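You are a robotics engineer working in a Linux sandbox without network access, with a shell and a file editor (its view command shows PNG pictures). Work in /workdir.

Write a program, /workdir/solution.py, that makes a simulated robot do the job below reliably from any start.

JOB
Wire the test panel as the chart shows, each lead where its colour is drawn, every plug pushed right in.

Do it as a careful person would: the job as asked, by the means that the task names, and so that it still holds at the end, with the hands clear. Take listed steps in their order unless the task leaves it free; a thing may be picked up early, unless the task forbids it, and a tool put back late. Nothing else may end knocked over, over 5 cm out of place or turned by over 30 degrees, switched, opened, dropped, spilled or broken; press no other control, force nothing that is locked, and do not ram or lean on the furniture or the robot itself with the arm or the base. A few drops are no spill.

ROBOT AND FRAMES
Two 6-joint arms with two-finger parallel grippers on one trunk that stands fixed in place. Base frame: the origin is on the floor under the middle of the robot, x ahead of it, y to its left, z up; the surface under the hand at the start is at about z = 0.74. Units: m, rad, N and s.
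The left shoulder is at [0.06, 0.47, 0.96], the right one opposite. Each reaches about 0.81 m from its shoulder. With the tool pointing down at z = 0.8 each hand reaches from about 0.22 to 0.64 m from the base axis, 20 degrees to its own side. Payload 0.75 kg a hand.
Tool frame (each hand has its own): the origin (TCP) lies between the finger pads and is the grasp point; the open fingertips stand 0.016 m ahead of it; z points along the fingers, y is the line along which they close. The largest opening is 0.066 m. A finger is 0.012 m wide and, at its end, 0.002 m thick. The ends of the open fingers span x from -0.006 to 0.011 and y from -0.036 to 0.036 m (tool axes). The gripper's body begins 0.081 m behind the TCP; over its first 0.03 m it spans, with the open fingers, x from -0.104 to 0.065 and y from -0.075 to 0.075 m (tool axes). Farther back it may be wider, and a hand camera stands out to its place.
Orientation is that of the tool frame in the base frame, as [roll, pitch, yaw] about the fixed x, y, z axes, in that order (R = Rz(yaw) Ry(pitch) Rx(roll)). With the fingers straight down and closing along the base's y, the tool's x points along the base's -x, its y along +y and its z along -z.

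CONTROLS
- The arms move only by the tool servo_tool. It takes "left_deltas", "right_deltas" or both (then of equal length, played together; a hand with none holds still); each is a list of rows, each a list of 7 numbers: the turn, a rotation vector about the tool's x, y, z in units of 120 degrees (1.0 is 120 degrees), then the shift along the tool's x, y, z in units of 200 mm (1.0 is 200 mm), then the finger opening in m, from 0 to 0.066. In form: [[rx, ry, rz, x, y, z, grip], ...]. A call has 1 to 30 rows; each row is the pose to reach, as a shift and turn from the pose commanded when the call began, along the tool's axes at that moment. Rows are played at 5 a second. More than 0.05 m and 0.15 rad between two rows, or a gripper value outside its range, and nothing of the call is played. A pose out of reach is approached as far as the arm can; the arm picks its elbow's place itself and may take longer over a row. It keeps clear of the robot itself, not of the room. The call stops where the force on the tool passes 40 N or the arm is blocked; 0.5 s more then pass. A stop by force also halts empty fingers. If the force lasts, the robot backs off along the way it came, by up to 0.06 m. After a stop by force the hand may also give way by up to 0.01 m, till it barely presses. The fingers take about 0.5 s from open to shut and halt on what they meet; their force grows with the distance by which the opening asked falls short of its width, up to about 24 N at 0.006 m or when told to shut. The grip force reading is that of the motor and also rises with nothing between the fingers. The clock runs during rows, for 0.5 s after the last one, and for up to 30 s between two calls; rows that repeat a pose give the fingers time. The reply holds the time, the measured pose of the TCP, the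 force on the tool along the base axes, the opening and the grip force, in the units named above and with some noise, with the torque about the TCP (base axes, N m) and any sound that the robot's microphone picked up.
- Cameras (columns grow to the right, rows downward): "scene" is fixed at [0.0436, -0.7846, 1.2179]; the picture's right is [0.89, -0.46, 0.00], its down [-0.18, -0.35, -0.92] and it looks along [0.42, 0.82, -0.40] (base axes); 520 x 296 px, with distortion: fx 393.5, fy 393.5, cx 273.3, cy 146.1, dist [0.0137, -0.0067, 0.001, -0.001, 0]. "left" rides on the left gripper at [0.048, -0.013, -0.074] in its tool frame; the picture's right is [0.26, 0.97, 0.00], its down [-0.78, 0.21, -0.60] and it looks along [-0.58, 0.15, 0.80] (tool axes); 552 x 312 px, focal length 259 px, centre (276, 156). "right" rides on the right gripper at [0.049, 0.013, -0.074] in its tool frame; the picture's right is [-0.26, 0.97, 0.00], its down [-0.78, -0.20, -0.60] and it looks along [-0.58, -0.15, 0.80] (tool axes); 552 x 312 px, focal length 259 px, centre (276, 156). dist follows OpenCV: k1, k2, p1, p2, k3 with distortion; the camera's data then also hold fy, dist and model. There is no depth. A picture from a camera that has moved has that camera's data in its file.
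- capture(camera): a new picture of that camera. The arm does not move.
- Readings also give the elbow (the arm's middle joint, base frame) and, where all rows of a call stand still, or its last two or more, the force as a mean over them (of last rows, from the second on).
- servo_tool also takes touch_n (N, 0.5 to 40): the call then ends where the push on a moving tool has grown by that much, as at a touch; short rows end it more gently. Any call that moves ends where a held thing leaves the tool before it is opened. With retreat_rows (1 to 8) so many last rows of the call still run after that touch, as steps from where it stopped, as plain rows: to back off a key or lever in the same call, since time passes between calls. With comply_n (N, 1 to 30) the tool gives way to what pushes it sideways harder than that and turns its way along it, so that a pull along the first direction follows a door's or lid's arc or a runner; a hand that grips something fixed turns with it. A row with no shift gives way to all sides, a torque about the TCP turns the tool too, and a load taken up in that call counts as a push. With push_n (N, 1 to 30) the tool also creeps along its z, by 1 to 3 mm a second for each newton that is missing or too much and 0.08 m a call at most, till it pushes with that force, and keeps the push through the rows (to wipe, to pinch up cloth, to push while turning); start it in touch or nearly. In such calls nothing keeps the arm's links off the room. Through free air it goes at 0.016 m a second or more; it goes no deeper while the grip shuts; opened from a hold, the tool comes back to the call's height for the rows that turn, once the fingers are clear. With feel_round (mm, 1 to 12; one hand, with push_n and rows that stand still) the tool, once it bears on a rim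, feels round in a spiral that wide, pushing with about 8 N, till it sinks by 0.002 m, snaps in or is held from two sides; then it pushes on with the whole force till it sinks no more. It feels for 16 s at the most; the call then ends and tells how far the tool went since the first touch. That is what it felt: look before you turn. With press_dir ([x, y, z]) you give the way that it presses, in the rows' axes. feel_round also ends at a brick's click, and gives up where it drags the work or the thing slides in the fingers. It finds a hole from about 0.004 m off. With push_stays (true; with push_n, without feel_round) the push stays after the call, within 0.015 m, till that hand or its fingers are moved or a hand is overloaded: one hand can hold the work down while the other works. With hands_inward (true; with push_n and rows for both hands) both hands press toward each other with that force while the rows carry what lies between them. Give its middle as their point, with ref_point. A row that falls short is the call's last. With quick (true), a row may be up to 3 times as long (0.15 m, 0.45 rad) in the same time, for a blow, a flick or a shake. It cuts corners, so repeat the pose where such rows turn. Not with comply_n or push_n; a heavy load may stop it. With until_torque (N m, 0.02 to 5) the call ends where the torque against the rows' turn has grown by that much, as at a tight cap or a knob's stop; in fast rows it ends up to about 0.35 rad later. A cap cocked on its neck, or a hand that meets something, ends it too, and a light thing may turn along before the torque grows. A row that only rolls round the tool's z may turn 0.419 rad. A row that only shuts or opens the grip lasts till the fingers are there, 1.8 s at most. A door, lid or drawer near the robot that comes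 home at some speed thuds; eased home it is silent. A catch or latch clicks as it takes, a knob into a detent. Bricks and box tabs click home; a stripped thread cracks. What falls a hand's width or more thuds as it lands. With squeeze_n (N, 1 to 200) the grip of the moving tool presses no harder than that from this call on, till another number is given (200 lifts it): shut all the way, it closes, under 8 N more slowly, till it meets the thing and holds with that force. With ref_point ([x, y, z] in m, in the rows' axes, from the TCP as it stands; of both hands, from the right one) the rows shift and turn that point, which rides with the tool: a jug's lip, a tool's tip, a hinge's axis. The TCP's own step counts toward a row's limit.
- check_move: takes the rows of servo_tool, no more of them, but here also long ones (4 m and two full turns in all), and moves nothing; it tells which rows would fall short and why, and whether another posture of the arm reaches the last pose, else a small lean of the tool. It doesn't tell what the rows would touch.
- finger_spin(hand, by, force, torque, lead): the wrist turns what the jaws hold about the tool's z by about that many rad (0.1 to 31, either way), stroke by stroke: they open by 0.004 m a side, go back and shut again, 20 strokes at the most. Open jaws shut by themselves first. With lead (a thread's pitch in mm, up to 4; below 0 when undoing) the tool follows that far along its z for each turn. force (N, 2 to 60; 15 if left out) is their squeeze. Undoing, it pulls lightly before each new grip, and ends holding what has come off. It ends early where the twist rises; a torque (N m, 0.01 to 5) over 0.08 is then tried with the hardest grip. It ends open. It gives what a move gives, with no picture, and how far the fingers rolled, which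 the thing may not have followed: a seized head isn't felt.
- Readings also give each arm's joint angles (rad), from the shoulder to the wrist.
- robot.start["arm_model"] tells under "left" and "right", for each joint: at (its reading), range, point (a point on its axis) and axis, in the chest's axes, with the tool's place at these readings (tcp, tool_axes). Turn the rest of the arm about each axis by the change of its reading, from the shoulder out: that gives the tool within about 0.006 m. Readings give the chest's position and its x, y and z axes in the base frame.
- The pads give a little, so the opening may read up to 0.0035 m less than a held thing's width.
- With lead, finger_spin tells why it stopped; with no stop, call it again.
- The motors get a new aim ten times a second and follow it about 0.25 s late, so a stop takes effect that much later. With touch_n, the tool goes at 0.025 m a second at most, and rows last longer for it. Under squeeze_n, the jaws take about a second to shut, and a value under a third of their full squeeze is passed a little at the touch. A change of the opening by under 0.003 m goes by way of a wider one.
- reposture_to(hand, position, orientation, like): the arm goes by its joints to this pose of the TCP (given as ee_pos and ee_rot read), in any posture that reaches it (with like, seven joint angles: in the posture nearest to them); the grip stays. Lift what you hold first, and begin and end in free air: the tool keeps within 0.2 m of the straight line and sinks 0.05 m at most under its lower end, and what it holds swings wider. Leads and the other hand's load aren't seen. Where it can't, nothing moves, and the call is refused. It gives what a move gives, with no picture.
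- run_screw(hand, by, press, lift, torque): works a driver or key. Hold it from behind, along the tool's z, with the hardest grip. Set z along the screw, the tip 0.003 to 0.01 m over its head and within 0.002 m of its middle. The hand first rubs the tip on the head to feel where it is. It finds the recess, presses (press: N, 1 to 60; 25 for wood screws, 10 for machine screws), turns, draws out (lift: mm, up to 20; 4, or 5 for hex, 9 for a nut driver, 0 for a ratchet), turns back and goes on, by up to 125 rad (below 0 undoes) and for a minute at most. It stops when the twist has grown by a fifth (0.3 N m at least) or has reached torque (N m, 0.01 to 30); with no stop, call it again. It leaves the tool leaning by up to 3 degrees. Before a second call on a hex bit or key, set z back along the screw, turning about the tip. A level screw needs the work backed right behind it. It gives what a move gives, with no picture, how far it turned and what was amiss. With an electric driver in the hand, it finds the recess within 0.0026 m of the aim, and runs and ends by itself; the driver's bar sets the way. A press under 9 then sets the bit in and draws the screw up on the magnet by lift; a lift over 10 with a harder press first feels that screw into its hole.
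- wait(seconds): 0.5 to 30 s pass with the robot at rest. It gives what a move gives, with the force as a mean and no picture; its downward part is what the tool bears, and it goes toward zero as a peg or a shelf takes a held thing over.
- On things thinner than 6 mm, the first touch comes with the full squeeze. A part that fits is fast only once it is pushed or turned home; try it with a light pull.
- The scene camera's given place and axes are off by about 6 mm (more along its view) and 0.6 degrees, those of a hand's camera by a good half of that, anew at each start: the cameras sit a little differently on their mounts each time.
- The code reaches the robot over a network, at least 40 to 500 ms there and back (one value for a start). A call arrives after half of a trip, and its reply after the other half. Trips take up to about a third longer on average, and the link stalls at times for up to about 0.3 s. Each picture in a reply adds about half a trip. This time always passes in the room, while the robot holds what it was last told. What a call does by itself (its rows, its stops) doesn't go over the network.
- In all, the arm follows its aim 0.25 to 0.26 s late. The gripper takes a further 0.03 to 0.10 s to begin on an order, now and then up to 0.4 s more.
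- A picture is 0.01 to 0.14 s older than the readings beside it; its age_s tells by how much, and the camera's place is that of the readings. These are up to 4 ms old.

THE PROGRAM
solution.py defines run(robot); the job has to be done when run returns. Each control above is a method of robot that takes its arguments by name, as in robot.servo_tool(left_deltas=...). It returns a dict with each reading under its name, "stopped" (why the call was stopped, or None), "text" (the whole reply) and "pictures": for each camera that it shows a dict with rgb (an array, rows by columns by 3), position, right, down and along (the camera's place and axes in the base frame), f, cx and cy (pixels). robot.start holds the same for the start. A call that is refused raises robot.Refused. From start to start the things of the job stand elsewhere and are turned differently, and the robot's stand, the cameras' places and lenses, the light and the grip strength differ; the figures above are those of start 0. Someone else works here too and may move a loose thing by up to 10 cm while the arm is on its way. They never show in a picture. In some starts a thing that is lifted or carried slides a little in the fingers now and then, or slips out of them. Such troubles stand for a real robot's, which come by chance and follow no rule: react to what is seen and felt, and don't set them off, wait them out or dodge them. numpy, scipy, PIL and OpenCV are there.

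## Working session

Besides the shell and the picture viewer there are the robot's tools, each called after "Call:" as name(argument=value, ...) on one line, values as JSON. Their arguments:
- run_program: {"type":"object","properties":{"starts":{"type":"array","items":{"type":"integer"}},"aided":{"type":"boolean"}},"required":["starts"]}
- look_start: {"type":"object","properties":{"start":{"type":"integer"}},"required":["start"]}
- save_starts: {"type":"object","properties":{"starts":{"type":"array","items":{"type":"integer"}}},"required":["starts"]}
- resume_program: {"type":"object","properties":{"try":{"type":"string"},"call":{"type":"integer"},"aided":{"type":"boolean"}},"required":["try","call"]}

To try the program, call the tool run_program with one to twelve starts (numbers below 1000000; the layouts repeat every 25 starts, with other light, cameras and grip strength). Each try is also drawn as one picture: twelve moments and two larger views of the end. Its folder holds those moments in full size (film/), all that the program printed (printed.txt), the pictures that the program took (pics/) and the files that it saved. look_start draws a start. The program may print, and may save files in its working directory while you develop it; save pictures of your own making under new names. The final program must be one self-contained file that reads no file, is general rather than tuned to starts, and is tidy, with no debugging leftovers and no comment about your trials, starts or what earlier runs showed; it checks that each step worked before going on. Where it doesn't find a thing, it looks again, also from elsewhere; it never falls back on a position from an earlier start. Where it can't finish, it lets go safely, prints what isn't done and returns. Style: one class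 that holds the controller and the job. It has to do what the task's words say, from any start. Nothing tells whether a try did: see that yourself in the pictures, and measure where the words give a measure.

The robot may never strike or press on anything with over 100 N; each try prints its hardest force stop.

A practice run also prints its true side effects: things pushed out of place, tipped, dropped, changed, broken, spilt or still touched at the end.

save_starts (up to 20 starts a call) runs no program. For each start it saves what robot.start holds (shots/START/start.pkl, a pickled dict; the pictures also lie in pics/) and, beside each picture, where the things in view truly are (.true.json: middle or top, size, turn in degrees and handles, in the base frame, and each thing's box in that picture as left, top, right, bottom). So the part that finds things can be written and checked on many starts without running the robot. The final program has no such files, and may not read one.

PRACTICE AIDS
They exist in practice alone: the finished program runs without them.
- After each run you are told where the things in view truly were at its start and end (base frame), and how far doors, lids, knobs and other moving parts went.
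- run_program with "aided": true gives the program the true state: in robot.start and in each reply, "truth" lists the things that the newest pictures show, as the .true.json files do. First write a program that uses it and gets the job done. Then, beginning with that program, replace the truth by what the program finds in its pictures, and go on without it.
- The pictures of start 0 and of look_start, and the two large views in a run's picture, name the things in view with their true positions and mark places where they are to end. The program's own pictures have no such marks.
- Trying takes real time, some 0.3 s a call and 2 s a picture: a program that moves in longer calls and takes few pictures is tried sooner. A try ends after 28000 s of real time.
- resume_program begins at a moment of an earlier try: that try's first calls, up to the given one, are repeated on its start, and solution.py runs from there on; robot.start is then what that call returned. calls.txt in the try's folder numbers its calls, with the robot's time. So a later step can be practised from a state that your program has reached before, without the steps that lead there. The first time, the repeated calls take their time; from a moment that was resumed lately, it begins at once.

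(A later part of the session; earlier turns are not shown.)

```bash
cd /workdir && sed -n 900,1401p wiring.py
```

```text
    def plug_merit(self, views, likes, middle, axis):
        """How well pictures bear out plugs of a colour, one number for each picture."""
        merits = []
        for view, like in zip(views, likes):
            aside = unit(np.cross(axis, view.position - middle))
            spots = np.array([(s, side) for s in (-0.009, 0, 0.009) for side in (-0.003, 0.003)]
                             + [(s - MIDDLE, 0) for s in (0.046, 0.05, 0.055, 0.004, 0.008, 0.011)])
            points = middle[:, None] + spots[:, :1] * axis[:, None] + spots[:, 1:] * aside[:, None]
            tone = sample(like, self.project(view, points))
            merit = tone[:, :6].mean(axis=1) * (self.outline_score(view, middle - MIDDLE * axis, axis)
                                                + 0.2 * (tone[:, 6:9] - tone[:, 9:]).mean(axis=1))
            merits.append(np.where(self.hidden(view, points[:, :6]).mean(axis=1) > 0.4, 0.15, merit))
        return np.array(merits)

    def find_plugs(self, views, lead):
        """Finds the loose plugs of a lead in pictures taken from different places."""
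        likes = [self.likeness(view, lead) * (view.fingers == 0) for view in views]
        floor = self.panel[2] - PANEL_HEIGHT
        taken = self.on_panel(SOCKETS[list(self.seated)] + [0, 0, MIDDLE - PIN])
        guesses = []
        for view, like in zip(views, likes):
            count = 0
            for _, uv, angle, width in self.find_bars(view, like):
                ray = self.rays(view, uv)
                middles = view.position + ray * (2 * RADIUS * view.f / width * np.arange(0.7, 1.5, 0.015))[:, None]
                local = (middles - self.panel[:3]) @ about_z(self.panel[3])
                low = np.where((np.abs(local[:, :2]) < FACE).all(axis=1), self.panel[2], floor - 0.012)
                keep = (middles[:, 2] > low) & (local[:, 2] < 0.08) & (local[:, 0] < 0.2)
                keep &= (np.linalg.norm(middles[:, None] - taken, axis=2) > 0.009).all(axis=1)
                middles = middles[keep]
                if not len(middles):
                    continue
                tones = sum(np.where(self.hidden(v, middles), 0.4, sample(tone, self.project(v, middles)))
                            for v, tone in zip(views, likes)) - 20 * np.abs(middles[:, 2] - floor - RADIUS) / 100
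                middles = middles[np.argsort(-tones)[:12]]
                along = self.rays(view, uv + [np.cos(angle), np.sin(angle)]) - ray
                along = unit(along - unit(ray) * (along @ unit(ray)))
                swings = np.radians(np.r_[-60:61:20, 120:241:20])[:, None]
                axes = np.cos(swings) * along + np.sin(swings) * unit(ray)
                axes = axes[axes[:, 2] > -0.5]
                middles, axes = np.repeat(middles, len(axes), axis=0), np.tile(axes, (len(middles), 1))
                merits = self.plug_merit(views, likes, middles, axes).mean(axis=0)
                guesses.append((merits.max(), middles[merits.argmax()], axes[merits.argmax()]))
                count += 1
                if count == 12:
                    break
        plugs = []
        for _, middle, axis in sorted(guesses, key=lambda guess: -guess[0])[:8]:
            trials = [self.refine_plug(views, likes, middle, way * axis, 0.004, 0.2) for way in (1, -1)]
            plugs.append(max(trials, key=lambda plug: plug.merit))
        found = []
        for plug in sorted(plugs, key=lambda plug: -plug.merit):
            if (np.linalg.norm(plug.middle - taken, axis=1) > 0.009).all() \
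                    and all(np.linalg.norm(plug.middle - other.middle) > 0.011 for other in found):
                found.append(plug)
        return found

    def refine_plug(self, views, likes, middle, axis, shift, swing):
        """Searches round a guessed plug, then fits it to the edges."""
        random = np.random.default_rng(0)
        for scale in (1, 0.5):
            middles = middle + scale * shift * random.normal(size=(120, 3)) * (np.arange(120) > 0)[:, None] / 2
            axes = unit(axis + scale * swing * random.normal(size=(120, 3)) * (np.arange(120) > 0)[:, None] / 2)
            best = self.plug_merit(views, likes, middles, axes).mean(axis=0).argmax()
            middle, axis = middles[best], axes[best]
        showing = [view for view in views if not self.hidden(view, middle)] or views
        plug = self.fit_plug(showing, middle - MIDDLE * axis, axis, np.diag([shift] * 3 + [swing] * 3) ** 2)
        plug.merits = self.plug_merit(views, likes, plug.middle[None], plug.axis[None])[:, 0]
        plug.merit = plug.merits.mean()
        return plug

    def views_of(self, target, hand=None):
        """Yields pictures of a place, each from a direction unlike those before."""
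        arm = self.take_turn(hand or ("left" if target[1] > 0 else "right"))
        arm.grip = OPEN
        offset, mounting = self.camera_mount(arm)
        options, sights = [], []
        for azimuth in range(-120, 121, 20):
            for tilt in (-30, -15, 0, 15):
                axes = leaning(azimuth, tilt)
                sight = axes @ mounting @ unit(np.array([0, -0.12, 1]))
                distance = max(0.23, (self.panel[2] + 0.165 - target[2]) / -sight[2])
                position = target - distance * sight - axes @ offset
                q = self.easy_posture(arm, position, axes)
                if q is not None and self.room(position, axes, OPEN)[0] > 0.02:
                    behind = self.behind_panel(target - distance * sight, target - 0.01 * UP)
                    cost = 4 * distance + 2 * behind + 0.3 * self.strain(q)
                    options.append(SimpleNamespace(q=q, sight=sight, pose=(position, axes), cost=cost))
        while options:
            best = min(options, key=lambda option: option.cost + 0.25 * np.abs(option.q - arm.q).max() + sum(
                4 * max(0.5 - np.linalg.norm(option.sight - sight), 0) for sight in sights))
            options = [option for option in options if option is not best]
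            sights.append(best.sight)
            self.travel(arm, *best.pose, 0.1)
            yield self.look(arm)

    def stations(self):
        """Places on the mat round the panel, the likeliest for a plug first."""
        spots = [(-0.15, 0), (-0.12, 0.22), (0.06, 0.22), (0.06, -0.22), (-0.12, -0.22),
                 (0, 0.07), (0, -0.07), (-0.15, 0.11), (-0.15, -0.11), (-0.03, 0.33), (-0.03, -0.33)]
        heights = [0 if (np.abs(spot) < FACE).all() else -PANEL_HEIGHT for spot in spots]
        return list(self.on_panel(np.c_[spots, heights] + RADIUS * UP))

    def take_stock(self):
        """Notes roughly where each lead lies."""
        merits = {lead.sockets: 0.3 for lead in self.leads}
        for station in self.stations()[:5]:
            views = list(islice(self.views_of(station), 2))
            for lead in self.leads:
                plugs = self.find_plugs(views, lead) if views else []
                self.note("stock", lead.sockets, [(p.middle.round(3).tolist(), float(round(p.merit, 2))) for p in plugs[:3] if p.merit > 0.2])
                if plugs and plugs[0].merit > merits[lead.sockets]:
                    merits[lead.sockets], lead.place = plugs[0].merit, plugs[0].middle

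    def locate(self, lead):
        """Finds a lead's loose plugs where they should be, or else anywhere round the panel."""
        places = self.stations()
        if lead.place is not None:
            places = [lead.place] + sorted(places, key=lambda place: np.linalg.norm(place - lead.place))
        for place in places:
            views = []
            for view in islice(self.views_of(place), 3 if place is lead.place else 2):
                views.append(view)
                if len(views) < 2:
                    continue
                plugs = self.find_plugs(views, lead)
                self.note("found", [(p.middle.round(3).tolist(), p.axis.round(2).tolist(), p.merits.round(2).tolist()) for p in plugs[:3]])
                plugs = [plug for plug in plugs if plug.merit > max(0.4, 0.6 * plugs[0].merit)]
                if plugs:
                    lead.place = plugs[0].middle
                    return plugs[:2], views
        raise Trouble("a plug was not found")

    # ------------------------------------------------------------------- planning

    def room(self, position, axes, opening):
        """The hand's room from solid things, and how far it intrudes where cables rise."""
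        finger = self.skins[0] + [0, opening / 2, 0]
        points = np.vstack([finger, finger * [1, -1, 1], self.skins[1]])
        margin = np.interp(points[:, 2], [-0.08, 0.016], [0.003, 0.0])
        x, y, z = ((position + points @ axes.T - self.panel[:3]) @ about_z(self.panel[3])).T
        beyond = np.array([np.abs(x) - FACE[0], np.abs(y) - FACE[1], z])
        gaps = [z + PANEL_HEIGHT + 0.001,
                np.linalg.norm(np.maximum(beyond, 0), axis=0) + np.minimum(beyond.max(axis=0), 0),
                np.max([0.9 * (CHART[0] + 0.45 * z - x), np.abs(y) - CHART[1], z - CHART[2]], axis=0)]
        crowding = 0
        for number in self.seated:
            away = np.hypot(x - SOCKETS[number, 0], y - SOCKETS[number, 1])
            gaps.append(np.hypot(away, np.maximum(z - PLUG + PIN + 0.003, 0)) - RADIUS)
            crowding += np.max(np.clip(1 - away / 0.035, 0, 1) * np.clip((0.085 - z) / 0.04, 0, 1))
        return (np.min(gaps, axis=0) - margin).min(), crowding

    def easy_posture(self, arm, position, axes):
        """The posture for a pose with the wrist bent forward, clear of its limits; or None."""
        return next((q for q in self.postures(arm, position, axes, 0.15) if q[4] > 0.22), None)

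    @staticmethod
    def strain(q):
        """A cost for postures near the end of the reach or with a nearly straight wrist."""
        return 3 * max(0.9 - q[2], 0) + 3 * max(0.45 - q[4], 0) + 0.1 * abs(q[3]) + 0.05 * abs(q[5])

    @staticmethod
    def grasped(angle):
        """A plug in the tool frame, its pin turned from the fingers toward the camera by an angle."""
        axis = -np.array([np.sin(np.radians(angle)), 0, np.cos(np.radians(angle))])
        return SimpleNamespace(tip=PINCH - MIDDLE * axis, axis=axis)

    @staticmethod
    def angle_of(held):
        return np.degrees(np.arctan2(-held.axis[0], -held.axis[2]))

    @staticmethod
    def upright(held, azimuth):
        """Tool axes that make a held plug vertical, with the fingers leaning toward an azimuth."""
        ahead = unit(UP - held.axis * held.axis[2])
        return about_z(np.radians(azimuth)) @ np.array([ahead, np.cross(held.axis, ahead), held.axis])

    def best_way_in(self, arm, held, number):
        """The cost and azimuth of the best way to put a held plug into a socket."""
        socket, ways = self.on_panel(SOCKETS[number]), [(np.inf, None)]
        for azimuth in range(-120, 121, 10):
            axes = self.upright(held, azimuth)
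            position = socket - PIN * UP - axes @ held.tip
            low = self.easy_posture(arm, position - 0.008 * UP, axes)
            if low is None or self.easy_posture(arm, position + 0.06 * UP, axes) is None:
                continue
            room, crowding = self.room(position + 0.002 * UP, axes, CLEAR)
            if room > -0.004:
                ways.append((self.strain(low) + 0.7 * crowding + 400 * max(0.001 - room, 0)
                             + abs(azimuth + 25 * arm.side) / 150, azimuth))
        return min(ways, key=lambda way: way[0])

    def plan(self, plug, numbers):
        """Chooses the hand and grasp for a plug, and what to do with it next."""
        plans = []
        across = unit(np.cross(plug.axis, [0.01, 0.02, 1]))
        for arm in self.arms.values():
            ways = {angle: min((self.best_way_in(arm, self.grasped(angle), number)[0] + extra, number)
                               for number, extra in numbers.items()) for angle in (35, 45, 52)}
            for angle in (35, 45, 52, 65, 78, 90, 105):
                choices = [(ways[PIVOTED][0] + 1.5, ways[PIVOTED][1], True), (8, None, False)]
                if angle in ways:
                    choices.append((*ways[angle], False))
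                onward, number, pivot = min(choices, key=lambda choice: choice[0])
                held = self.grasped(angle)
                for roll in np.radians(range(0, 360, 12)):
                    ahead = (np.sin(np.radians(angle)) * turn(roll * plug.axis) @ across
                             - np.cos(np.radians(angle)) * plug.axis)
                    if ahead[2] > -0.4:
                        continue
                    closing = unit(np.cross(plug.axis, ahead))
                    axes = np.array([np.cross(closing, ahead), closing, ahead]).T
                    position = plug.tip - axes @ held.tip
                    q = self.easy_posture(arm, position, axes)
                    if q is None or self.easy_posture(arm, position + 0.05 * UP, axes) is None:
                        continue
                    room, crowding = self.room(position + 0.002 * UP, axes, AROUND)
                    if room > -0.003:
                        cost = (onward + self.strain(q) + 0.5 * crowding + 500 * max(-room, 0)
                                + 3 * closing[2] ** 2 + abs(angle - 45) / 100)
                        plans.append(SimpleNamespace(cost=cost, arm=arm, axes=axes, held=held,
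                                                     plug=plug, number=number, pivot=pivot))
        return min(plans, key=lambda plan: plan.cost, default=SimpleNamespace(cost=np.inf))

    def within_reach(self, arm, position, axes):
        """The posture for a pose, or for the nearest one toward the shoulder."""
        for share in np.arange(0, 0.6, 0.015):
            q = self.easy_posture(arm, position + share * (arm.shoulder - position) * [1, 1, 0], axes)
            if q is not None:
                return q
        raise Trouble(f"the {arm.name} arm cannot reach {np.round(position, 3)}")

    def blend(self, arm, first, last):
        """Postures that turn the wrist's joints evenly while the TCP keeps to a straight line."""
        start, end = self.forward(arm, first)[0], self.forward(arm, last)[0]
        count = int(max(np.abs(last - first).max() / 0.1, np.linalg.norm(end - start) / 0.025)) + 1
        path = []
        for share in np.arange(1, count) / count:
            q = first + share * (last - first)
            for _ in range(3):
                here = self.forward(arm, q)[0]
                jacobian = np.array([self.forward(arm, q + d)[0] - here for d in 1e-4 * np.eye(6)[:3]]).T / 1e-4
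                q[:3] += np.linalg.solve(jacobian.T @ jacobian + 0.001 * np.eye(3),
                                         jacobian.T @ (start + share * (end - start) - here))
                q[2] = max(q[2], 0.5)
            path.append(q)
        return path + [last]

    def travel(self, arm, position, axes, height=0.14, speed=0.2):
        """Goes up, across at a height over the panel's face, and down to a pose."""
        goal = self.easy_posture(arm, position, axes)
        if goal is None:
            goal = self.posture(arm, position, axes, EASY)
        here, now = self.tool(arm)
        for extra in (0, 0.03, 0.06, 0.1, 0.15):
            level = self.panel[2] + height + extra
            back = np.array([0.6 * extra, 0, 0])
            stops = [arm.q] + [q if p[2] > level - 0.003 else self.raised(arm, q, np.r_[p[:2], level] - back)
                               for p, q in ((here, arm.q), (position, goal))] + [goal]
            legs = [self.blend(arm, a, b) for a, b in zip(stops, stops[1:])]
            if min(self.room(*self.tool_at(arm, q), arm.grip)[0] for q in legs[1]) > 0.012:
                break
        return self.follow(arm, sum(legs, []), speed)

    def raised(self, arm, q, position):
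        """A posture like a given one, with the TCP at or near another place."""
        axes = self.tool_at(arm, q)[1]
        for share in np.arange(0, 0.6, 0.015):
            for other in self.postures(arm, position + share * (arm.shoulder - position) * [1, 1, 0], axes, 0.03):
                if other[4] * q[4] > 0 and np.abs(other - q).max() < 2:
                    return other
        return q

    # ------------------------------------------------------------------- handling

    def check_hold(self, arm, view, doubt=0.0):
        """Measures how the plug sits between the fingers, if it is in doubt or has shifted."""
        if not 0.007 < self.reply[arm.name + "_width"] < 0.0135:
            raise Trouble("the plug is not between the fingers")
        local, held = self.hand_view(view), arm.held
        swing = 6 + doubt
        turns, slides, depths = (grid.ravel() for grid in np.meshgrid(
            np.arange(-swing, swing + 0.1, 3), np.arange(-0.006, 0.0061, 0.0005), np.arange(-0.002, 0.0021, 0.001)))
        angles = np.radians(self.angle_of(held) + turns)
        axes = -np.c_[np.sin(angles), 0 * angles, np.cos(angles)]
        tips = (held.tip + MIDDLE * held.axis + (slides[:, None] - MIDDLE) * axes
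                + depths[:, None] * np.cross(axes, [0, 1, 0]))
        best = (self.outline_score(local, tips, axes, 1.0) - 0.03 * (turns / swing) ** 2
                - 3 * np.abs(slides) - 10 * np.abs(depths)).argmax()
        fit = self.fit_plug([local], tips[best], axes[best],
                            np.diag([0.001, 0.0004, 0.001, 0.035, 0.015, 0.035]) ** 2)
        marks = np.array([[0], [PIN], [BARREL]])
        shift = np.abs(self.project(local, fit.tip + marks * fit.axis)
                       - self.project(local, held.tip + marks * held.axis))[:, 1].max()
        self.note("hold", 1000 * fit.tip, self.angle_of(fit), fit.support, "was", 1000 * held.tip, self.angle_of(held), shift)
        if fit.support[0] > 0.2 and (doubt or shift > 2):
            arm.held = fit

    def take(self, plan, lead, views):
        """Grasps a plug as planned, looking at it again on the way."""
        arm, axes, plug = self.take_turn(plan.arm.name), plan.axes, plan.plug
        arm.grip = AROUND
        retreat = unit(UP - axes[:, 2])
        self.travel(arm, plug.tip - axes @ plan.held.tip + 0.05 * retreat, axes)
        for distance in (0.015, 0.0):
            view = self.look(arm)
            seen = self.refine_plug([view] + views, [self.likeness(v, lead) for v in [view] + views],
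                                    plug.middle, plug.axis, 0.004, 0.1)
            seen = self.fit_plug([view], seen.tip, seen.axis, np.diag([0.002] * 3 + [0.04] * 3) ** 2)
            merit = self.plug_merit([view], [self.likeness(view, lead)], seen.middle[None], seen.axis[None])[0, 0]
            self.note("plug", seen.middle, seen.axis, seen.support, merit, 1000 * (seen.middle - plug.middle))
            if merit < 0.25:
                raise Trouble("the plug is not where it was seen")
            axes = turn(np.cross(plug.axis, seen.axis)) @ axes
            plug, views = seen, [view]
            position = plug.tip - axes @ plan.held.tip + distance * retreat
            position[2] += max(0, self.panel[2] - PANEL_HEIGHT - (position + axes @ FINGER[2] * [1, 0, 1])[2])
            self.line(arm, position, axes, speed=0.06)
        position, axes = self.tool(arm)
        width = self.set_grip(arm, 0.0)
        arm.held = SimpleNamespace(tip=axes.T @ (plug.tip - position) * [1, 0, 1],
                                   axis=unit(axes.T @ plug.axis * [1, 0, 1]))
        self.note("width", width)
        self.line(arm, position + 0.03 * UP)
        self.check_hold(arm, self.look(arm), 3)

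    def carry(self, arm, position, axes, landing):
        """Lifts a lead clear by one plug and trails the other onto the mat on the way to a pose."""
        here, now = self.tool(arm)
        outward = here - self.panel[:3]
        here = here + 0.07 * unit(outward * [0.2, 1, 0]) * (abs(outward[1]) > FACE[1])
        level = self.panel[2] - PANEL_HEIGHT + HANGING
        corner = self.on_panel(np.array([LANE, outward[1], 0]))
        stops = [arm.q, self.raised(arm, arm.q, np.r_[here[:2], self.panel[2] + 0.1])]
        for place, height in ((here, level), (corner, level), (landing, level), (landing, level - 0.07)):
            stops.append(self.within_reach(arm, np.r_[place[:2], height], axes))
        stops += [self.within_reach(arm, position + 0.05 * UP, axes), self.posture(arm, position, axes, stops[-1])]
        self.follow(arm, sum((self.blend(arm, a, b) for a, b in zip(stops, stops[1:])), []), 0.15)

    def pivot(self, arm):
        """Turns the plug between the pads by wiping its rear down over the panel's front edge."""
        held = arm.held
        centre = held.tip + (PINCH - held.tip) @ held.axis * held.axis
        axes = about_z(self.panel[3]) @ leaning(0, 24)
        here, spots = self.tool(arm)[0], []

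        def beside(y, x, z):
            return self.on_panel(np.array([x - FACE[0], y, z])) - axes @ centre

        for y in np.arange(-0.12, 0.121, 0.01):
            q = self.easy_posture(arm, beside(y, 0, 0), axes)
            if q is not None:
                crowding = self.room(beside(y, -0.01, 0), axes, CLEAR)[1]
                spots.append((self.strain(q) + crowding + 8 * np.linalg.norm(beside(y, 0, 0) - here), y))
        if not spots:
            raise Trouble("the panel's edge is out of reach")
        y = min(spots)[1]
        self.travel(arm, beside(y, -0.011, 0.025), axes, 0.05)
        self.check_hold(arm, self.look(arm))
        self.set_grip(arm, 0.0, squeeze_n=6)
        path = [self.posture(arm, beside(y, x / 1000, z / 1000), axes) for x, z in
                ((-10, 14), (-9, 6), (-9, 2), (-8, -1), (-7, -4), (-5.5, -6), (-4, -8), (-1, -10), (2, -10))]
        self.follow(arm, path, hold=2)
        self.set_grip(arm, 0.0, squeeze_n=200)
        axis = self.grasped(min(PIVOTED + 2, self.angle_of(held))).axis
        arm.held = SimpleNamespace(tip=centre - np.linalg.norm(centre - held.tip) * axis, axis=axis)
        self.follow(arm, [self.posture(arm, beside(y, x, z), axes) for x, z in ((-0.02, -0.005), (-0.02, 0.05))])
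        self.check_hold(arm, self.look(arm), 12)

    def set_down(self, arm, lead, numbers):
        """Lays the held plug in front of the panel, where it can best be taken again."""
        tilt = np.clip(90 - self.angle_of(arm.held), 0, 45)
        lowest = np.array([arm.held.tip, FINGER[1] * [1, 0, 1], FINGER[2] * [1, 0, 1]])
        middle = arm.held.tip + MIDDLE * arm.held.axis
        ways = []
        for y in np.clip(np.array([-0.04, 0.04]) - self.panel[1], -FACE[1], FACE[1]):
            for azimuth in range(-150, 151, 30):
                axes = leaning(azimuth, tilt, True)
                spot = self.on_panel(np.array([LANE, y, RADIUS - PANEL_HEIGHT]))
                position = spot - axes @ middle
                position[2] = spot[2] - RADIUS + 0.002 - (lowest @ axes[2]).min()
                q = self.easy_posture(arm, position, axes)
                if q is not None and self.room(position, axes, AROUND)[0] > -0.002:
                    axis = -about_z(np.radians(azimuth))[:, 0]
                    plug = SimpleNamespace(tip=spot - MIDDLE * axis, axis=axis)
                    ways.append((self.strain(q) + min(self.plan(plug, numbers).cost, 20), position, axes, spot))
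        if not ways:
            raise Trouble("there is no place to lay a plug down")
        _, position, axes, lead.place = min(ways, key=lambda way: way[0])
        if len(numbers) == 2:
            self.carry(arm, position + 0.03 * UP, axes, lead.place + [0, 0.13 * arm.side, 0])
        else:
            self.travel(arm, position + 0.03 * UP, axes, 0.08)
        self.look(arm)
        self.line(arm, position, axes, speed=0.05)
        self.let_go(arm)

    def over(self, arm, number, azimuth, height):
        """The pose that holds the plug upright with its tip at a height over a socket."""
        axes = self.upright(arm.held, azimuth)
        return self.on_panel(SOCKETS[number]) + height * UP - axes @ arm.held.tip, axes

    def sight_tip(self, arm, number):
        """Takes a picture and tells where the held plug's tip is from a socket."""
        view = self.look(arm)
        self.check_hold(arm, view)
        position, axes = self.tool(arm)
        miss = position + axes @ arm.held.tip - self.on_panel(SOCKETS[number])
        self.note("tip", 1000 * miss, view.fixed, self.reply[arm.name + "_ft_force"])
        return miss

    def insert(self, arm, lead, number, azimuth):
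        """Guides the held plug into a socket and pushes it home."""
        miss = self.sight_tip(arm, number)
        for _ in range(4):
            for height in (0.012, 0.004, 0.003, 0.003, 0.003):
                self.line(arm, *self.over(arm, number, azimuth, height), speed=0.08)
                miss = self.sight_tip(arm, number)
                if height < 0.01 and np.linalg.norm(miss[:2]) < 0.0015:
                    break
            snaps = self.snaps
            self.line(arm, *self.over(arm, number, azimuth, -0.008), speed=0.03)
            if self.sight_tip(arm, number)[2] > -0.003:
                continue
            for beyond in (0.005, 0.009, 0.013):
                self.line(arm, *self.over(arm, number, azimuth, -PIN - beyond), speed=0.03)
                miss = self.sight_tip(arm, number)
                if self.snaps > snaps:
                    self.seated[number] = lead
                    return
                if miss[2] > -0.008:
                    break
        raise Trouble("a plug did not go into its socket")

    def let_go(self, arm):
        """Relaxes the arm, opens the fingers a little and draws them back."""
        self.line(arm, self.tool(arm)[0] + 0.001 * UP)
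        self.set_grip(arm, CLEAR)
        arm.held = None
        position, axes = self.tool(arm)
        self.line(arm, position + 0.045 * unit(0.4 * UP - axes[:, 2]), speed=0.08)

    # ------------------------------------------------------------------------ job

    def place_plug(self, lead, free):
        """Takes a loose plug of a lead to one of its free sockets, or nearer to the other hand."""
        numbers = {number: 3 * (SOCKETS[number, 0] < SOCKETS[free, 0].max()) for number in free}
        plugs, views = self.locate(lead)
        plan = min((self.plan(plug, numbers) for plug in plugs), key=lambda plan: plan.cost)
        if plan.cost == np.inf:
            raise Trouble("a plug lies where no hand can take it")
        arm, number = plan.arm, plan.number
        self.note("plan", lead.sockets, arm.name, plan.cost, self.angle_of(plan.held), number, plan.pivot, plan.axes[:, 2])
        self.take(plan, lead, views)
        if number is None:
            return self.set_down(arm, lead, numbers)
        if plan.pivot:
            self.pivot(arm)
        azimuth = self.best_way_in(arm, arm.held, number)[1]
        if azimuth is None:
            raise Trouble("the plug sits badly between the fingers")
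        self.note("way in", number, azimuth)
        if len(free) == 2:
            lead.place = self.on_panel(np.array([LANE, SOCKETS[free, 1].mean(), RADIUS - PANEL_HEIGHT]))
            self.carry(arm, *self.over(arm, number, azimuth, 0.045), lead.place)
            lead.place += [0.03, 0, 0.01]
        else:
            self.travel(arm, *self.over(arm, number, azimuth, 0.045), 0.1)
        self.insert(arm, lead, number, azimuth)
        self.let_go(arm)

    def recover(self, lead, free):
        """Lays down what a hand still holds, and lifts the hands clear."""
        for arm in self.arms.values():
            try:
                if arm.held and self.reply[arm.name + "_width"] > 0.007:
                    self.line(arm, self.tool(arm)[0] + 0.04 * UP)
                    self.set_down(arm, lead, dict.fromkeys(free, 0))
            except Trouble as trouble:
                print(trouble)
            if arm.grip < CLEAR:
                self.set_grip(arm, AROUND, squeeze_n=200)
            arm.held = None

    def connect(self, lead, attempts):
        """Seats both plugs of a lead, starting over after a mishap."""
        for _ in range(attempts):
            free = [number for number in lead.sockets if number not in self.seated]
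            if not free:
                return
            try:
                self.place_plug(lead, free)
            except Trouble as trouble:
                self.note("TROUBLE", trouble)
                self.recover(lead, free)
            self.mark(lead.sockets)

    def order(self, lead):
        """Sorts leads from the far row to the near one and from the sides inward, those in the lane first."""
        x, y = max((x, abs(y)) for x, y, _ in SOCKETS[list(lead.sockets)])
        return -x, -y, 1 if lead.place is None else abs(lead.place[1] - self.panel[1])
```

```bash
cd /workdir && cat mk.py off.py lg.py dev/harness.py dev/job.py dev/lib1.py dev/e13.py dev/e14.py dev/an_k.py; ls runs; du -sh runs; df -h . | tail -1
```

```text
"""mk.py experiment [run call]: builds solution.py for development"""
import sys, pickle, base64
s=open('wiring.py').read()+open('dev/harness.py').read()+open('dev/lib1.py').read()+open(f'dev/{sys.argv[1]}.py').read()
if len(sys.argv)>2:
    d=pickle.load(open(f'runs/{sys.argv[2]}/log.pkl','rb')); print(sorted(d['states']))
    s+='\nBLOB = %r\n'%base64.b64encode(d['states'][int(sys.argv[3])]).decode()
open('solution.py','w').write(s)
"""offline replay of a logged try with the present code"""
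import pickle, sys, numpy as np, cv2, base64
class Done(Exception): pass
class Replay:
    offline=True
    class Refused(Exception): pass
    def __init__(s, run, at=None):
        s.d=pickle.load(open(f'/workdir/runs/{run}/log.pkl','rb')); s.start=s.d['start']; s.i=0 if at is None else at-s.d['first']
    def get(s,i):
        r=dict(s.d['log'][i][2]); r['pictures']={k:{**p,'rgb':cv2.imdecode(np.frombuffer(p['rgb'],np.uint8),1)[...,::-1]} for k,p in r['pictures'].items()}; return r
    def __getattr__(s,name):
        def f(**a):
            if s.i>=len(s.d['log']): raise Done('end')
            n,b,r=s.d['log'][s.i]
            if n!=name: raise Done(f'diverged at {s.i+s.d["first"]+1}: {name} vs {n}')
            s.i+=1
            if isinstance(r,tuple): raise s.Refused(*r)
            return s.get(s.i-1)
        return f
def load(run, at=None, exp=None):
    G={}; exec(compile(open('/workdir/wiring.py').read(),'wiring.py','exec'),G); exec(compile(open('/workdir/dev/harness.py').read(),'dev/harness.py','exec'),G)
    exec(compile(open('/workdir/dev/lib1.py').read(),'dev/lib1.py','exec'),G)
    if exp: exec(compile(open(f'/workdir/dev/{exp}.py').read(),f'dev/{exp}.py','exec'),G)
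    r=Replay(run,at); d=G['Dev'](r)
    if at is not None and at in r.d['states']:
        d.load(base64.b64encode(r.d['states'][at]))
        j=r.i-1
        while j>=0 and (r.d['log'][j][0]=='capture' or isinstance(r.d['log'][j][2],tuple)): j-=1
        if j>=0: d.reply=r.get(j)
    elif r.d['blob']: d.load(r.d['blob'])
    return d,G

from types import SimpleNamespace
from mont import mont
_L={}
def log(run):
    if run not in _L: _L[run]=pickle.load(open(f'/workdir/runs/{run}/log.pkl','rb'))
    return _L[run]
def pic(run,n):
    L=log(run); p=list(L['log'][n-1-L['first']][2]['pictures'].values())[0]
    return cv2.imdecode(np.frombuffer(p['rgb'],np.uint8),1)
def captures(run):
    L=log(run); return [(i+1+L['first'],e[1]['camera']) for i,e in enumerate(L['log']) if e[0]=='capture']
def view(run,n,d=None):
    v=SimpleNamespace(**log(run)['meta'][n]); v.rgb=np.ascontiguousarray(pic(run,n)[...,::-1],dtype=np.float32); v.grey=v.rgb.mean(2); v.smooth=cv2.GaussianBlur(v.rgb,(0,0),0.7); v.number=n; v.misfit=None
    if d: v.fingers=d.finger_mask(v).astype(np.float32)
    return v
def show(run,ns,cols=3,scale=1.0,out='/workdir/v/a.png'):
    ims=[]
    for n in ns:
        im=pic(run,n).copy(); cv2.putText(im,str(n),(4,16),0,0.55,(0,255,255),2); ims.append(im)
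    mont(ims,out,cols,scale)
def draw_plug(d,v,p,half=None,scale=4,gamma=1.0):
    uv,n,w=d.outline(v,p.tip,p.axis); c=d.project(v,p.tip+0.026*p.axis)
    half=half or int(0.034*v.f/np.linalg.norm(p.tip-v.position))
    M=np.array([[scale,0,(half-c[0])*scale],[0,scale,(half-c[1])*scale]]); s=2*half*scale
    im=cv2.warpAffine((255*(v.rgb[...,::-1]/255)**gamma).astype(np.uint8),M,(s,s),flags=cv2.INTER_CUBIC)
    for q,k in zip(uv,w): cv2.circle(im,tuple(np.round(M@np.r_[q,1]).astype(int).tolist()),2,(255,0,255) if k>0 else (0,255,255),-1)
    cv2.circle(im,tuple(np.round(M@np.r_[d.project(v,p.tip),1]).astype(int).tolist()),2,(0,0,255),-1)
    return im
if __name__=='__main__':
    run=sys.argv[1]
    if len(sys.argv)==2: print(captures(run))
    else:
        ns=[]
        for a in sys.argv[4:]:
            if '-' in a:
                lo,hi=map(int,a.split('-')); ns+=[n for n,c in captures(run) if lo<=n<=hi]
            else: ns.append(int(a))
        show(run,ns,int(sys.argv[2]),float(sys.argv[3]))
"""lg.py RUN [from to] [all]: the log, shortened"""
import sys,re
run=sys.argv[1]; lo=int(sys.argv[2]) if len(sys.argv)>2 else 0; hi=int(sys.argv[3]) if len(sys.argv)>3 else 10**9
skip=sys.argv[4].split(',') if len(sys.argv)>4 else ['fix','stock','glance']
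for l in open(f'/workdir/runs/{run}/printed.txt'):
    w=l.split()
    if len(w)>3 and w[0].isdigit():
        if not lo<=int(w[0])<=hi or w[3] in skip: continue
        l=re.sub(r'( \| )?stops so far: \d+, the hardest at \d+ N','',l)
        if l.split()[3:]==['REPLY']: continue
        l=l.replace('out of reach, approached as far as the arm can','SHORT')
        l=' '.join(w[:1]+l.split()[3:])
    print(l.rstrip()[:190])

# ---- development harness
import pickle, time, base64, zlib, traceback, copy
np.set_printoptions(precision=4, suppress=True, linewidth=220)
def _fmt(w):
    if isinstance(w, (float, np.floating)): return '%.4g' % w
    if isinstance(w, np.ndarray) and w.dtype.kind == 'f': return '[' + ' '.join('%.4g' % round(v, 4 if np.abs(w).max() < 1.5 else 1) for v in w.ravel()) + ']'
    return str(w)
class Dev(Wiring):
    def __init__(s, robot):
        s.log = []; s.meta = {}; s.ncall = 0; s.t0 = time.time(); s.states = {}
        if 'left' in robot.start['pictures'] and 'right' in robot.start['pictures'] and 'arm_model' in robot.start: super().__init__(robot)
        else: s.robot, s.reply = robot, robot.start
    def note(s, *w, **k):
        print('%4d %5.0f %5.0f' % (s.ncall, s.reply['t'], time.time()-s.t0), *[_fmt(x) for x in w])
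    def call(s, name, **a):
        s.ncall += 1
        try:
            r = super().call(name, **a)
        except s.robot.Refused as e:
            s.log.append((name, a, e.args)); s.note('REFUSED', name, e); raise
        c = dict(r); c['pictures'] = {k: {**p, 'rgb': cv2.imencode('.png', np.ascontiguousarray(p['rgb'][..., ::-1]))[1].tobytes()} for k, p in r.get('pictures', {}).items()}
        s.log.append((name, a, c))
        x = [l for l in r['text'].split('\n')[1:] if not any(k in l for k in ('_ee_', '_ft_', '_torque', '_width', 'gripper_force', 'joint angles', 'elbow', 'chest', 'joints allow', 'mean force'))]
        if x: s.note('REPLY', ' | '.join(x)[:260])
        return r
    def look(s, arm, *a, **k):
        v = super().look(arm, *a, **k)
        s.meta[s.ncall] = {k: copy.deepcopy(x) for k, x in vars(v).items() if k not in ('rgb', 'grey', 'smooth', 'fingers', 'misfit')}; v.number = s.ncall
        return v
    def state(s):
        return {k: v for k, v in vars(s).items() if k not in ('robot', 'log', 'meta', 'states', 't0') and not callable(v)}
    def mark(s, name=None):
        s.states[s.ncall] = zlib.compress(pickle.dumps({**s.state(), 'reply': {**s.reply, 'pictures': {}}})); s.note('MARK', name)
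    def load(s, blob):
        vars(s).update(pickle.loads(zlib.decompress(base64.b64decode(blob))))
    def save(s):
        if getattr(s.robot, 'offline', False) is not True:
            pickle.dump(dict(start=s.robot.start, log=s.log, states=s.states, meta=s.meta, first=s.ncall-len(s.log), blob=globals().get('BLOB')), open('log.pkl', 'wb'))
    def where(s, arm, tag=''):
        p, R = s.tool(arm); s.note(tag, arm.name, 'tool', p, 'z', R[:, 2], 'q', arm.q.round(2), 'F', s.reply[arm.name+'_ft_force'], 'w', s.reply[arm.name+'_width'])
    def snap(s, *cams):
        for c in cams: s.call('capture', camera=c)
def run(robot):
    d = Dev(robot)
    if globals().get('BLOB'): d.load(BLOB)
    try:
        experiment(d)
    finally:
        d.save()

cv2.setNumThreads(1)
def experiment(d):
    if d.panel is None:
        d.survey(); d.read_chart(); d.take_stock(); d.leads.sort(key=d.order)
        d.note('PLACES', [(l.sockets, None if l.place is None else l.place.round(3).tolist()) for l in d.leads]); d.mark('stock')
    for lead in d.leads:
        d.connect(lead, 6); d.snap('scene'); d.save()
    for a in d.arms.values():
        p, R = d.tool(a); d.travel(a, np.array([0.3, 0.38*a.side, 1.0]), leaning(0, 0))
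    print('SEATED', sorted(d.seated))
def tip_err(d, arm, k):
    t, A = d.tool(arm); return 1000*(t + A@arm.held.tip - d.on_panel(SOCKETS[k]))
def experiment(d):
    L, arm = d.arms['left'], d.arms['right']
    axes = about_z(d.panel[3]) @ leaning(0, 10)
    edge = d.on_panel(np.array([-FACE[0], -0.10, 0]))
    def contact(held, s, ahead):
        centre = held.tip + (PINCH - held.tip) @ held.axis * held.axis
        lever = s - (centre - held.tip) @ held.axis
        a = np.radians(d.angle_of(held) - ahead)
        return centre - lever*np.array([np.sin(a), 0, np.cos(a)]) + 0.0035*np.array([-np.cos(a), 0, np.sin(a)])
    d.travel(arm, edge - axes @ contact(arm.held, 0.046, -10) + 0.02*UP, axes, 0.05)
    d.look_from(L, edge + np.array([-0.025, 0.125, 0.04]), leaning(-90, 50))
    d.look(arm)
    d.line(arm, edge - axes @ contact(arm.held, 0.046, -10), axes); d.mark('ready')
    for i in range(8):
        v = d.look(arm); d.check_hold(arm, v, 15); w = d.look(L)
        p, R = d.tool(arm)
        fit = d.fit_plug([v, w], p + R@arm.held.tip, R@arm.held.axis, np.diag([0.002]*3+[0.1]*3)**2)
        h = SimpleNamespace(tip=R.T@(fit.tip-p), axis=R.T@fit.axis)
        e = edge - fit.tip
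        d.note('stereo', 1000*h.tip, d.angle_of(h), fit.support, w.fixed, 'edge s', 1000*e@fit.axis, 'r', 1000*np.linalg.norm(np.cross(e, fit.axis)), d.reply['right_ft_force'], 'tool', 1000*(p-edge))
        d.follow(arm, [d.posture(arm, edge - axes @ contact(arm.held, 0.046, 18), axes)], hold=1)
def experiment(d):
    L, arm = d.arms['left'], d.arms['right']
    axes = about_z(d.panel[3]) @ leaning(0, 24)
    edge = d.on_panel(np.array([-FACE[0], -0.10, 0]))
    held = arm.held
    centre = held.tip + (PINCH - held.tip) @ held.axis * held.axis
    def at(x, z): return edge + np.array([x, 0, z])*1e-3 - axes @ centre
    d.line(arm, at(-10, 20), axes); d.note(d.set_grip(arm, 0.0, squeeze_n=6), d.reply["right_gripper_force"]); d.look(arm)
    for x, z in ((-9, 2), (-7, -4), (-4, -8), (-1, -10), (3, -10)):
        d.line(arm, at(x, z), axes, speed=0.03)
        v = d.look(arm); d.check_hold(arm, v, 20); w = d.look(L)
        p, R = d.tool(arm)
        fit = d.fit_plug([v, w], p + R@arm.held.tip, R@arm.held.axis, np.diag([0.002]*3+[0.1]*3)**2)
        h = SimpleNamespace(tip=R.T@(fit.tip-p), axis=R.T@fit.axis)
        e = edge - fit.tip
        d.note((x, z), 'stereo', 1000*h.tip, d.angle_of(h), fit.support, w.fixed, 'edge s', 1000*e@fit.axis, 'r', 1000*np.linalg.norm(np.cross(e, fit.axis)), d.reply['right_ft_force'], 'pinch', 1000*(p+R@centre-edge))
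    d.note(d.set_grip(arm, 0.0, squeeze_n=200)); d.line(arm, at(-20, -5), axes); d.line(arm, at(-20, 50), axes); d.check_hold(arm, d.look(arm), 20); d.look(L); d.mark('pivoted')
import sys; sys.path.insert(0,'/workdir')
from off import *
import off
from scipy.spatial.transform import Rotation
def series(run):
    d,G=load(run); L=d.robot.d; out=[]
    cmd={h:d.arms[h].command for h in d.arms}; qprev={h:d.arms[h].q for h in d.arms}
    for i,(name,a,r) in enumerate(L['log']):
        if name!='servo_tool' or isinstance(r,tuple): continue
        d.reply=r
        for h,arm in d.arms.items():
            if h+'_deltas' not in a: continue
            row=np.array(a[h+'_deltas'][-1]); p,R=cmd[h]
            cmd[h]=(p+R@row[3:6]*0.2, R@G['turn'](row[:3]*np.radians(120)))
            co=np.array(r[h+'_joint angles'])[G['JOINTS']]
            q=d.joints_of(arm,*d.reading(arm),co); qc=d.joints_of(arm,*cmd[h],co)
            bad=r['stopped'] or any('out of reach' in k for k in r)
            if bad: cmd[h]=d.reading(arm)
            p,R=d.forward(arm,q)
            J=np.array([np.r_[d.forward(arm,q+e)[0]-p, G['turn_of'](d.forward(arm,q+e)[1]@R.T)]/1e-5 for e in np.eye(6)*1e-5]).T
            W=np.r_[r[h+'_ft_force'],r[h+'_torque']]
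            out.append(dict(n=i+1,h=h,q=q,qc=qc,dq=q-qprev[h],tau=J.T@W,W=W,J=J,bad=bad,rows=len(a[h+'_deltas']),p=p,R=R,co=co,heard=r.get('heard')))
            qprev[h]=q
    return out
if __name__=='__main__':
    import matplotlib
003_start12
004_start0
005_start0
006_start0
007_start0
008_start0
008_start1
008_start5
008_start7
009_start0
009_start21
010_start0
010_start21
011_start0
011_start21
011_start7
012_start0
013_start0
014_start0
015_start0
016_start0
017_start0
018_start0
019_start0
020_start0
021_start0
022_start0
023_start0
024_start0
024_start21
024_start7
1.7G	runs
/dev/vda        252G  3.3G   78G   5% /
```

View /workdir/start0/pics/000_scene.png

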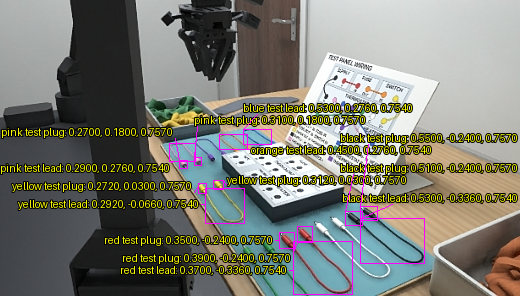

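```bash
cd /workdir && python lg.py 024_start0 52 200 | cut -c1-170 | head -150; ls runs/024_start0 runs/024_start0/film; cat runs/024_start0/calls.txt | sed -n 60,75p | cut -c1-200
```

```text
52 PLACES [((5, 12), [0.314, 0.029, 0.759]), ((0, 6), [0.557, -0.239, 0.755]), ((3, 4), [0.469, 0.188, 0.759]), ((1, 2), [0.357, -0.241, 0.756]), ((7, 16), [0.31, 0.186, 
52 MARK stock
57 found [([0.315, 0.029, 0.757], [-0.05, -0.98, 0.2], [0.88, 0.91]), ([0.275, 0.028, 0.757], [0.01, -1.0, 0.08], [0.86, 0.9])]
57 plan (5, 12) right 0.652 52 5 False [0.0973 0.4402 -0.8926]
61 plug [0.3146 0.0294 0.7565] [0.0151 -0.9926 0.1208] [0.678] 0.9238 [0.0796 0.8129 -0.4406]
63 plug [0.3142 0.0299 0.7574] [0.0193 -0.9919 0.1254] [0.6528] 0.8797 [-0.3903 0.4804 0.9067]
65 width 0.0112
67 hold [20.4 -0.2 27.5] 50.37 [0.5628] was [21.9 -0 28.7] 51.41 4.996
67 way in 5 10
71 hold [20.7 -0.3 27.9] 53.46 [0.3693] was [20.4 -0.2 27.5] 50.37 1.321
71 tip [-2 0.7 41.2] False [0.7, 1.0, 2.8]
73 hold [20.2 -0.3 28.6] 52 [0.5057] was [20.4 -0.2 27.5] 50.37 1.263
73 tip [-2.2 1.1 9.8] True [1.8, 1.4, 3.1]
75 hold [19.9 -0.3 28.9] 50.84 [0.4883] was [20.4 -0.2 27.5] 50.37 1.3
75 tip [0.1 2.9 2.8] True [-5.4, -5.8, 3.0]
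77 hold [19.8 -0.4 29.2] 50.75 [0.5358] was [20.4 -0.2 27.5] 50.37 1.553
77 tip [0.7 0.8 2.1] True [5.8, 6.0, -4.7]
79 hold [19.8 -0.5 29] 51.96 [0.455] was [20.4 -0.2 27.5] 50.37 1.347
79 tip [2.9 0.7 -4.5] True [-8.4, -8.2, 9.1]
81 hold [19.7 -0.4 28.6] 53.65 [0.389] was [20.4 -0.2 27.5] 50.37 0.9164
81 tip [3.3 1 -8.8] True [-7.2, -5.3, 18.3]
83 hold [17.7 -0.1 26.9] 52.68 [0.3697] was [20.4 -0.2 27.5] 50.37 7.109
83 tip [7 1.8 -9.3] True [-15.5, -13.8, 22.8]
85 hold [17.1 -0.3 21.9] 56.01 [0.4011] was [17.7 -0.1 26.9] 52.68 9.014
85 tip [5.5 1 -9.1] False [-4.6, -5.3, 22.5]
87 hold [18.7 -0.2 20.1] 55.01 [0.4477] was [17.1 -0.3 21.9] 56.01 2.473
87 tip [-4.3 0.8 8.7] True [5.8, 5.8, -4.2]
89 hold [18.7 -0.4 20.1] 54.07 [0.5172] was [18.7 -0.2 20.1] 55.01 0.3175
89 tip [-2.4 -0.6 -1.5] True [-3.1, -3.3, 4.9]
91 hold [18.2 -0.3 20.6] 52.68 [0.4883] was [18.7 -0.2 20.1] 55.01 0.857
91 tip [-1.3 0.6 2] True [-0.6, 1.0, -5.0]
93 hold [17.4 -0.9 20] 58.82 [0.6799] was [18.7 -0.2 20.1] 55.01 3.921
93 tip [4 1.1 -1] True [-6.3, -5.6, 12.5]
95 hold [17.5 -0.8 19.8] 59.58 [0.6056] was [17.4 -0.9 20] 58.82 0.2257
95 tip [-1.2 1.4 10.8] True [6.0, 4.3, -5.6]
97 hold [18.1 -0.9 18.8] 61.82 [0.639] was [17.4 -0.9 20] 58.82 0.8518
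97 tip [-2.1 0.6 0.8] True [0.0, -0.1, 4.7]
99 hold [17.5 -1 19.8] 59.39 [0.5687] was [17.4 -0.9 20] 58.82 0.275
99 tip [-2.6 1.6 1.3] True [1.2, 1.2, -5.1]
101 hold [17.3 -1 20] 59.47 [0.6437] was [17.4 -0.9 20] 58.82 0.2601
101 tip [-1.6 0.6 0.7] True [-4.5, -3.6, 6.4]
103 hold [18 -0.9 19] 61.55 [0.6516] was [17.4 -0.9 20] 58.82 0.5983
103 tip [-0.5 1.2 2.8] True [1.9, 3.3, -4.5]
105 hold [19.4 -0.7 17.1] 66.01 [0.429] was [17.4 -0.9 20] 58.82 2.6
105 tip [0.8365 1.224 -0.6449] False [-4.0, -4.6, 13.0]
107 hold [19.5 -0.7 15.9] 69.89 [0.5677] was [19.4 -0.7 17.1] 66.01 0.959
107 tip [-0.8 0.5 6.4] False [1.8, 0.8, 2.4]
109 hold [19.3 -0.6 16.1] 69.73 [0.4722] was [19.4 -0.7 17.1] 66.01 1.169
109 tip [-0.6325 -1.005 0.5775] False [0.0, -0.1, 3.7]
111 hold [19.3 -0.5 16.9] 67.07 [0.4338] was [19.4 -0.7 17.1] 66.01 0.2702
111 tip [-0.3 2.6 2.6] False [-17.9, -16.4, 27.9]
111 TROUBLE a plug did not go into its socket
117 REPLY right hand SHORT: row 1 (row 1: the arm would meet the robot's body; short by 0.004 m and 0.0 rad)
120 MARK (5, 12)
124 found [([0.285, -0.067, 0.763], [-0.17, 0.98, 0.12], [0.86, 0.83]), ([0.282, -0.055, 0.758], [0.31, -0.92, 0.23], [0.58, 0.66])]
124 plan (5, 12) right 0.5272 45 5 False [-0.1084 0.523 -0.8454]
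127 plug [0.2816 -0.0539 0.7572] [0.3201 -0.9181 0.2338] [0.163] 0.507 [-0.4087 1.258 -1.15]
129 plug [0.2811 -0.0526 0.757] [0.3085 -0.8855 0.3475] [0.1902] 0.4841 [-0.458 1.27 -0.2056]
131 REPLY | stopped in row 1 (right hand): the force on the tool passed its limit at 40 N (the readings are from after the stop); the commanded pose is now the measured o
131 TROUBLE the right arm was stopped: stopped in row 1 (right hand): the force on the tool passed its limit at 40 N (the readings are from after the stop); the commanded
132 MARK (5, 12)
136 found [([0.288, -0.065, 0.76], [-0.33, 0.9, 0.27], [0.91, 0.88]), ([0.354, -0.178, 0.754], [-0.94, 0.34, -0.07], [0.84, 0.83])]
136 plan (5, 12) right 0.4203 45 5 False [0.2232 -0.4371 -0.8713]
139 plug [0.287 -0.0643 0.7613] [-0.324 0.9093 0.2611] [0.6178] 0.8441 [-0.9931 0.3137 1.123]
141 plug [0.2867 -0.0641 0.7636] [-0.3293 0.9059 0.2662] [0.5786] 0.8304 [-0.3 0.3 2.3]
143 width 0.0112
145 hold [21.8 -0.3 28.2] 45.13 [0.5241] was [22.1 0 28.5] 44.48 1.633
145 way in 5 10
148 hold [22 -0.2 27.9] 45.26 [0.4741] was [21.8 -0.3 28.2] 45.13 0.3135
148 tip [-0.5 0.9 45.7] False [0.5, 2.0, 2.5]
150 hold [21.9 -0.1 28.1] 45.11 [0.5584] was [21.8 -0.3 28.2] 45.13 0.3447
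150 tip [-0.9 6.5 11.5] True [1.3, 2.0, 1.9]
152 hold [21.6 -0.1 28.5] 44.45 [0.5266] was [21.8 -0.3 28.2] 45.13 0.4054
152 tip [-0.8 -0.3 3] True [1.8, 0.4, 2.5]
154 hold [23.8 -0.5 26] 53.21 [0.5489] was [21.8 -0.3 28.2] 45.13 3.525
154 tip [0.7065 0.736 -0.8543] True [-10.3, -8.9, 11.4]
156 hold [24.9 -0.5 24.6] 57.49 [0.5179] was [23.8 -0.5 26] 53.21 1.761
156 tip [1.5 1.1 13.1] True [6.5, 6.6, -4.3]
158 hold [25 -0.5 24.4] 57.65 [0.549] was [23.8 -0.5 26] 53.21 2.084
158 tip [-1.8 -1.1 0.8] True [1.1, 1.2, 2.9]
160 hold [25.1 -0.5 24.5] 58.15 [0.4602] was [25 -0.5 24.4] 57.65 0.2141
160 tip [-1.065 0.9652 0.6707] True [1.1, 1.8, 1.9]
162 hold [24.5 -0.7 24.7] 57.67 [0.5058] was [25 -0.5 24.4] 57.65 1.538
162 tip [1.9 2.1 -0.8] True [-9.8, -8.7, 10.8]
164 hold [25.5 -0.5 23] 61.78 [0.4771] was [25 -0.5 24.4] 57.65 0.6475
164 tip [0.2 1.7 9.8] True [4.0, 5.6, -5.4]
166 hold [25.1 -0.6 23.7] 60.4 [0.505] was [25 -0.5 24.4] 57.65 0.8821
166 tip [-0.0442 -0.054 -0.9043] True [-0.1, -1.4, 3.8]
168 hold [25.4 -0.4 23.2] 61.43 [0.454] was [25 -0.5 24.4] 57.65 0.6856
168 tip [0.9 0.1 -4.8] True [2.3, 1.0, 6.9]
170 hold [25 -0.6 23] 61.73 [0.4387] was [25 -0.5 24.4] 57.65 2.077
170 tip [2 0.7 -11.5] False [-16.1, -12.5, 19.3]
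172 hold [25.1 -0.5 19.7] 65.98 [0.4318] was [25 -0.6 23] 61.73 3.577
172 tip [2.2 0.8 -11.6] False [-7.3, -6.3, 27.3]
173 REPLY | stopped in row 3 (right hand): the force on the tool passed its limit at 52 N (the readings are from after the stop); the commanded pose is now the measured o
173 TROUBLE the right arm was stopped: stopped in row 3 (right hand): the force on the tool passed its limit at 52 N (the readings are from after the stop); the commanded
179 REPLY right hand SHORT: row 1 (row 1: the arm would meet the robot's body; short by 0.015 m and 0.017 rad)
182 MARK (5, 12)
186 found [([0.298, -0.074, 0.764], [-0.42, 0.9, -0.08], [0.87, 0.8]), ([0.295, -0.067, 0.754], [-0.16, 0.18, 0.97], [0.6, 0.8])]
186 plan (5, 12) right 0.5648 52 5 False [0.3497 -0.5871 -0.7301]
188 plug [0.2984 -0.0733 0.7589] [-0.3964 0.918 -0.012] [0.5176] 0.8167 [0.4 0.5 -4.9]
190 plug [0.2977 -0.0728 0.7609] [-0.4148 0.895 0.1638] [0.4658] 0.8268 [-0.8 0.5 2]
192 width 0.0112
194 hold [25.5 -0.3 29.6] 47.62 [0.4614] was [27.1 -0 28.6] 51.69 3.651
194 way in 5 10
197 hold [25.4 -0.4 30] 47.13 [0.4772] was [25.5 -0.3 29.6] 47.62 0.7151
197 tip [-1.1 -1.7 36.1] False [0.6, 1.5, 1.9]
199 hold [25.4 -0.3 29.8] 46.92 [0.5126] was [25.5 -0.3 29.6] 47.62 0.3104
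199 tip [-2.6 2 3.7] True [1.0, 1.9, 2.3]
the right arm was stopped: stopped in row 3 (right hand): the force on the tool passed its limit at 40 N (the readings are from after the stop); the commanded pose is now
SEATED [0, 3, 11, 14]
runs/024_start0:
calls.txt
film
film.png
log.pkl
pics
printed.txt
solution.py

runs/024_start0/film:
00_0s.png
01_90s.png
02_187s.png
03_393s.png
04_720s.png
05_980s.png
06_1289s.png
07_1527s.png
08_2070s.png
09_2595s.png
10_2820s.png
11_3022s.png
60 173.1 s servo_tool
61 173.4 s capture
62 175.6 s servo_tool
63 175.9 s capture
64 177.7 s servo_tool
65 178.8 s servo_tool
66 180.0 s servo_tool
67 180.3 s capture
68 186.4 s servo_tool
69 192.0 s servo_tool
70 194.1 s servo_tool
71 194.4 s capture
72 195.8 s servo_tool
73 196.1 s capture
74 197.7 s servo_tool
75 197.9 s capture
```

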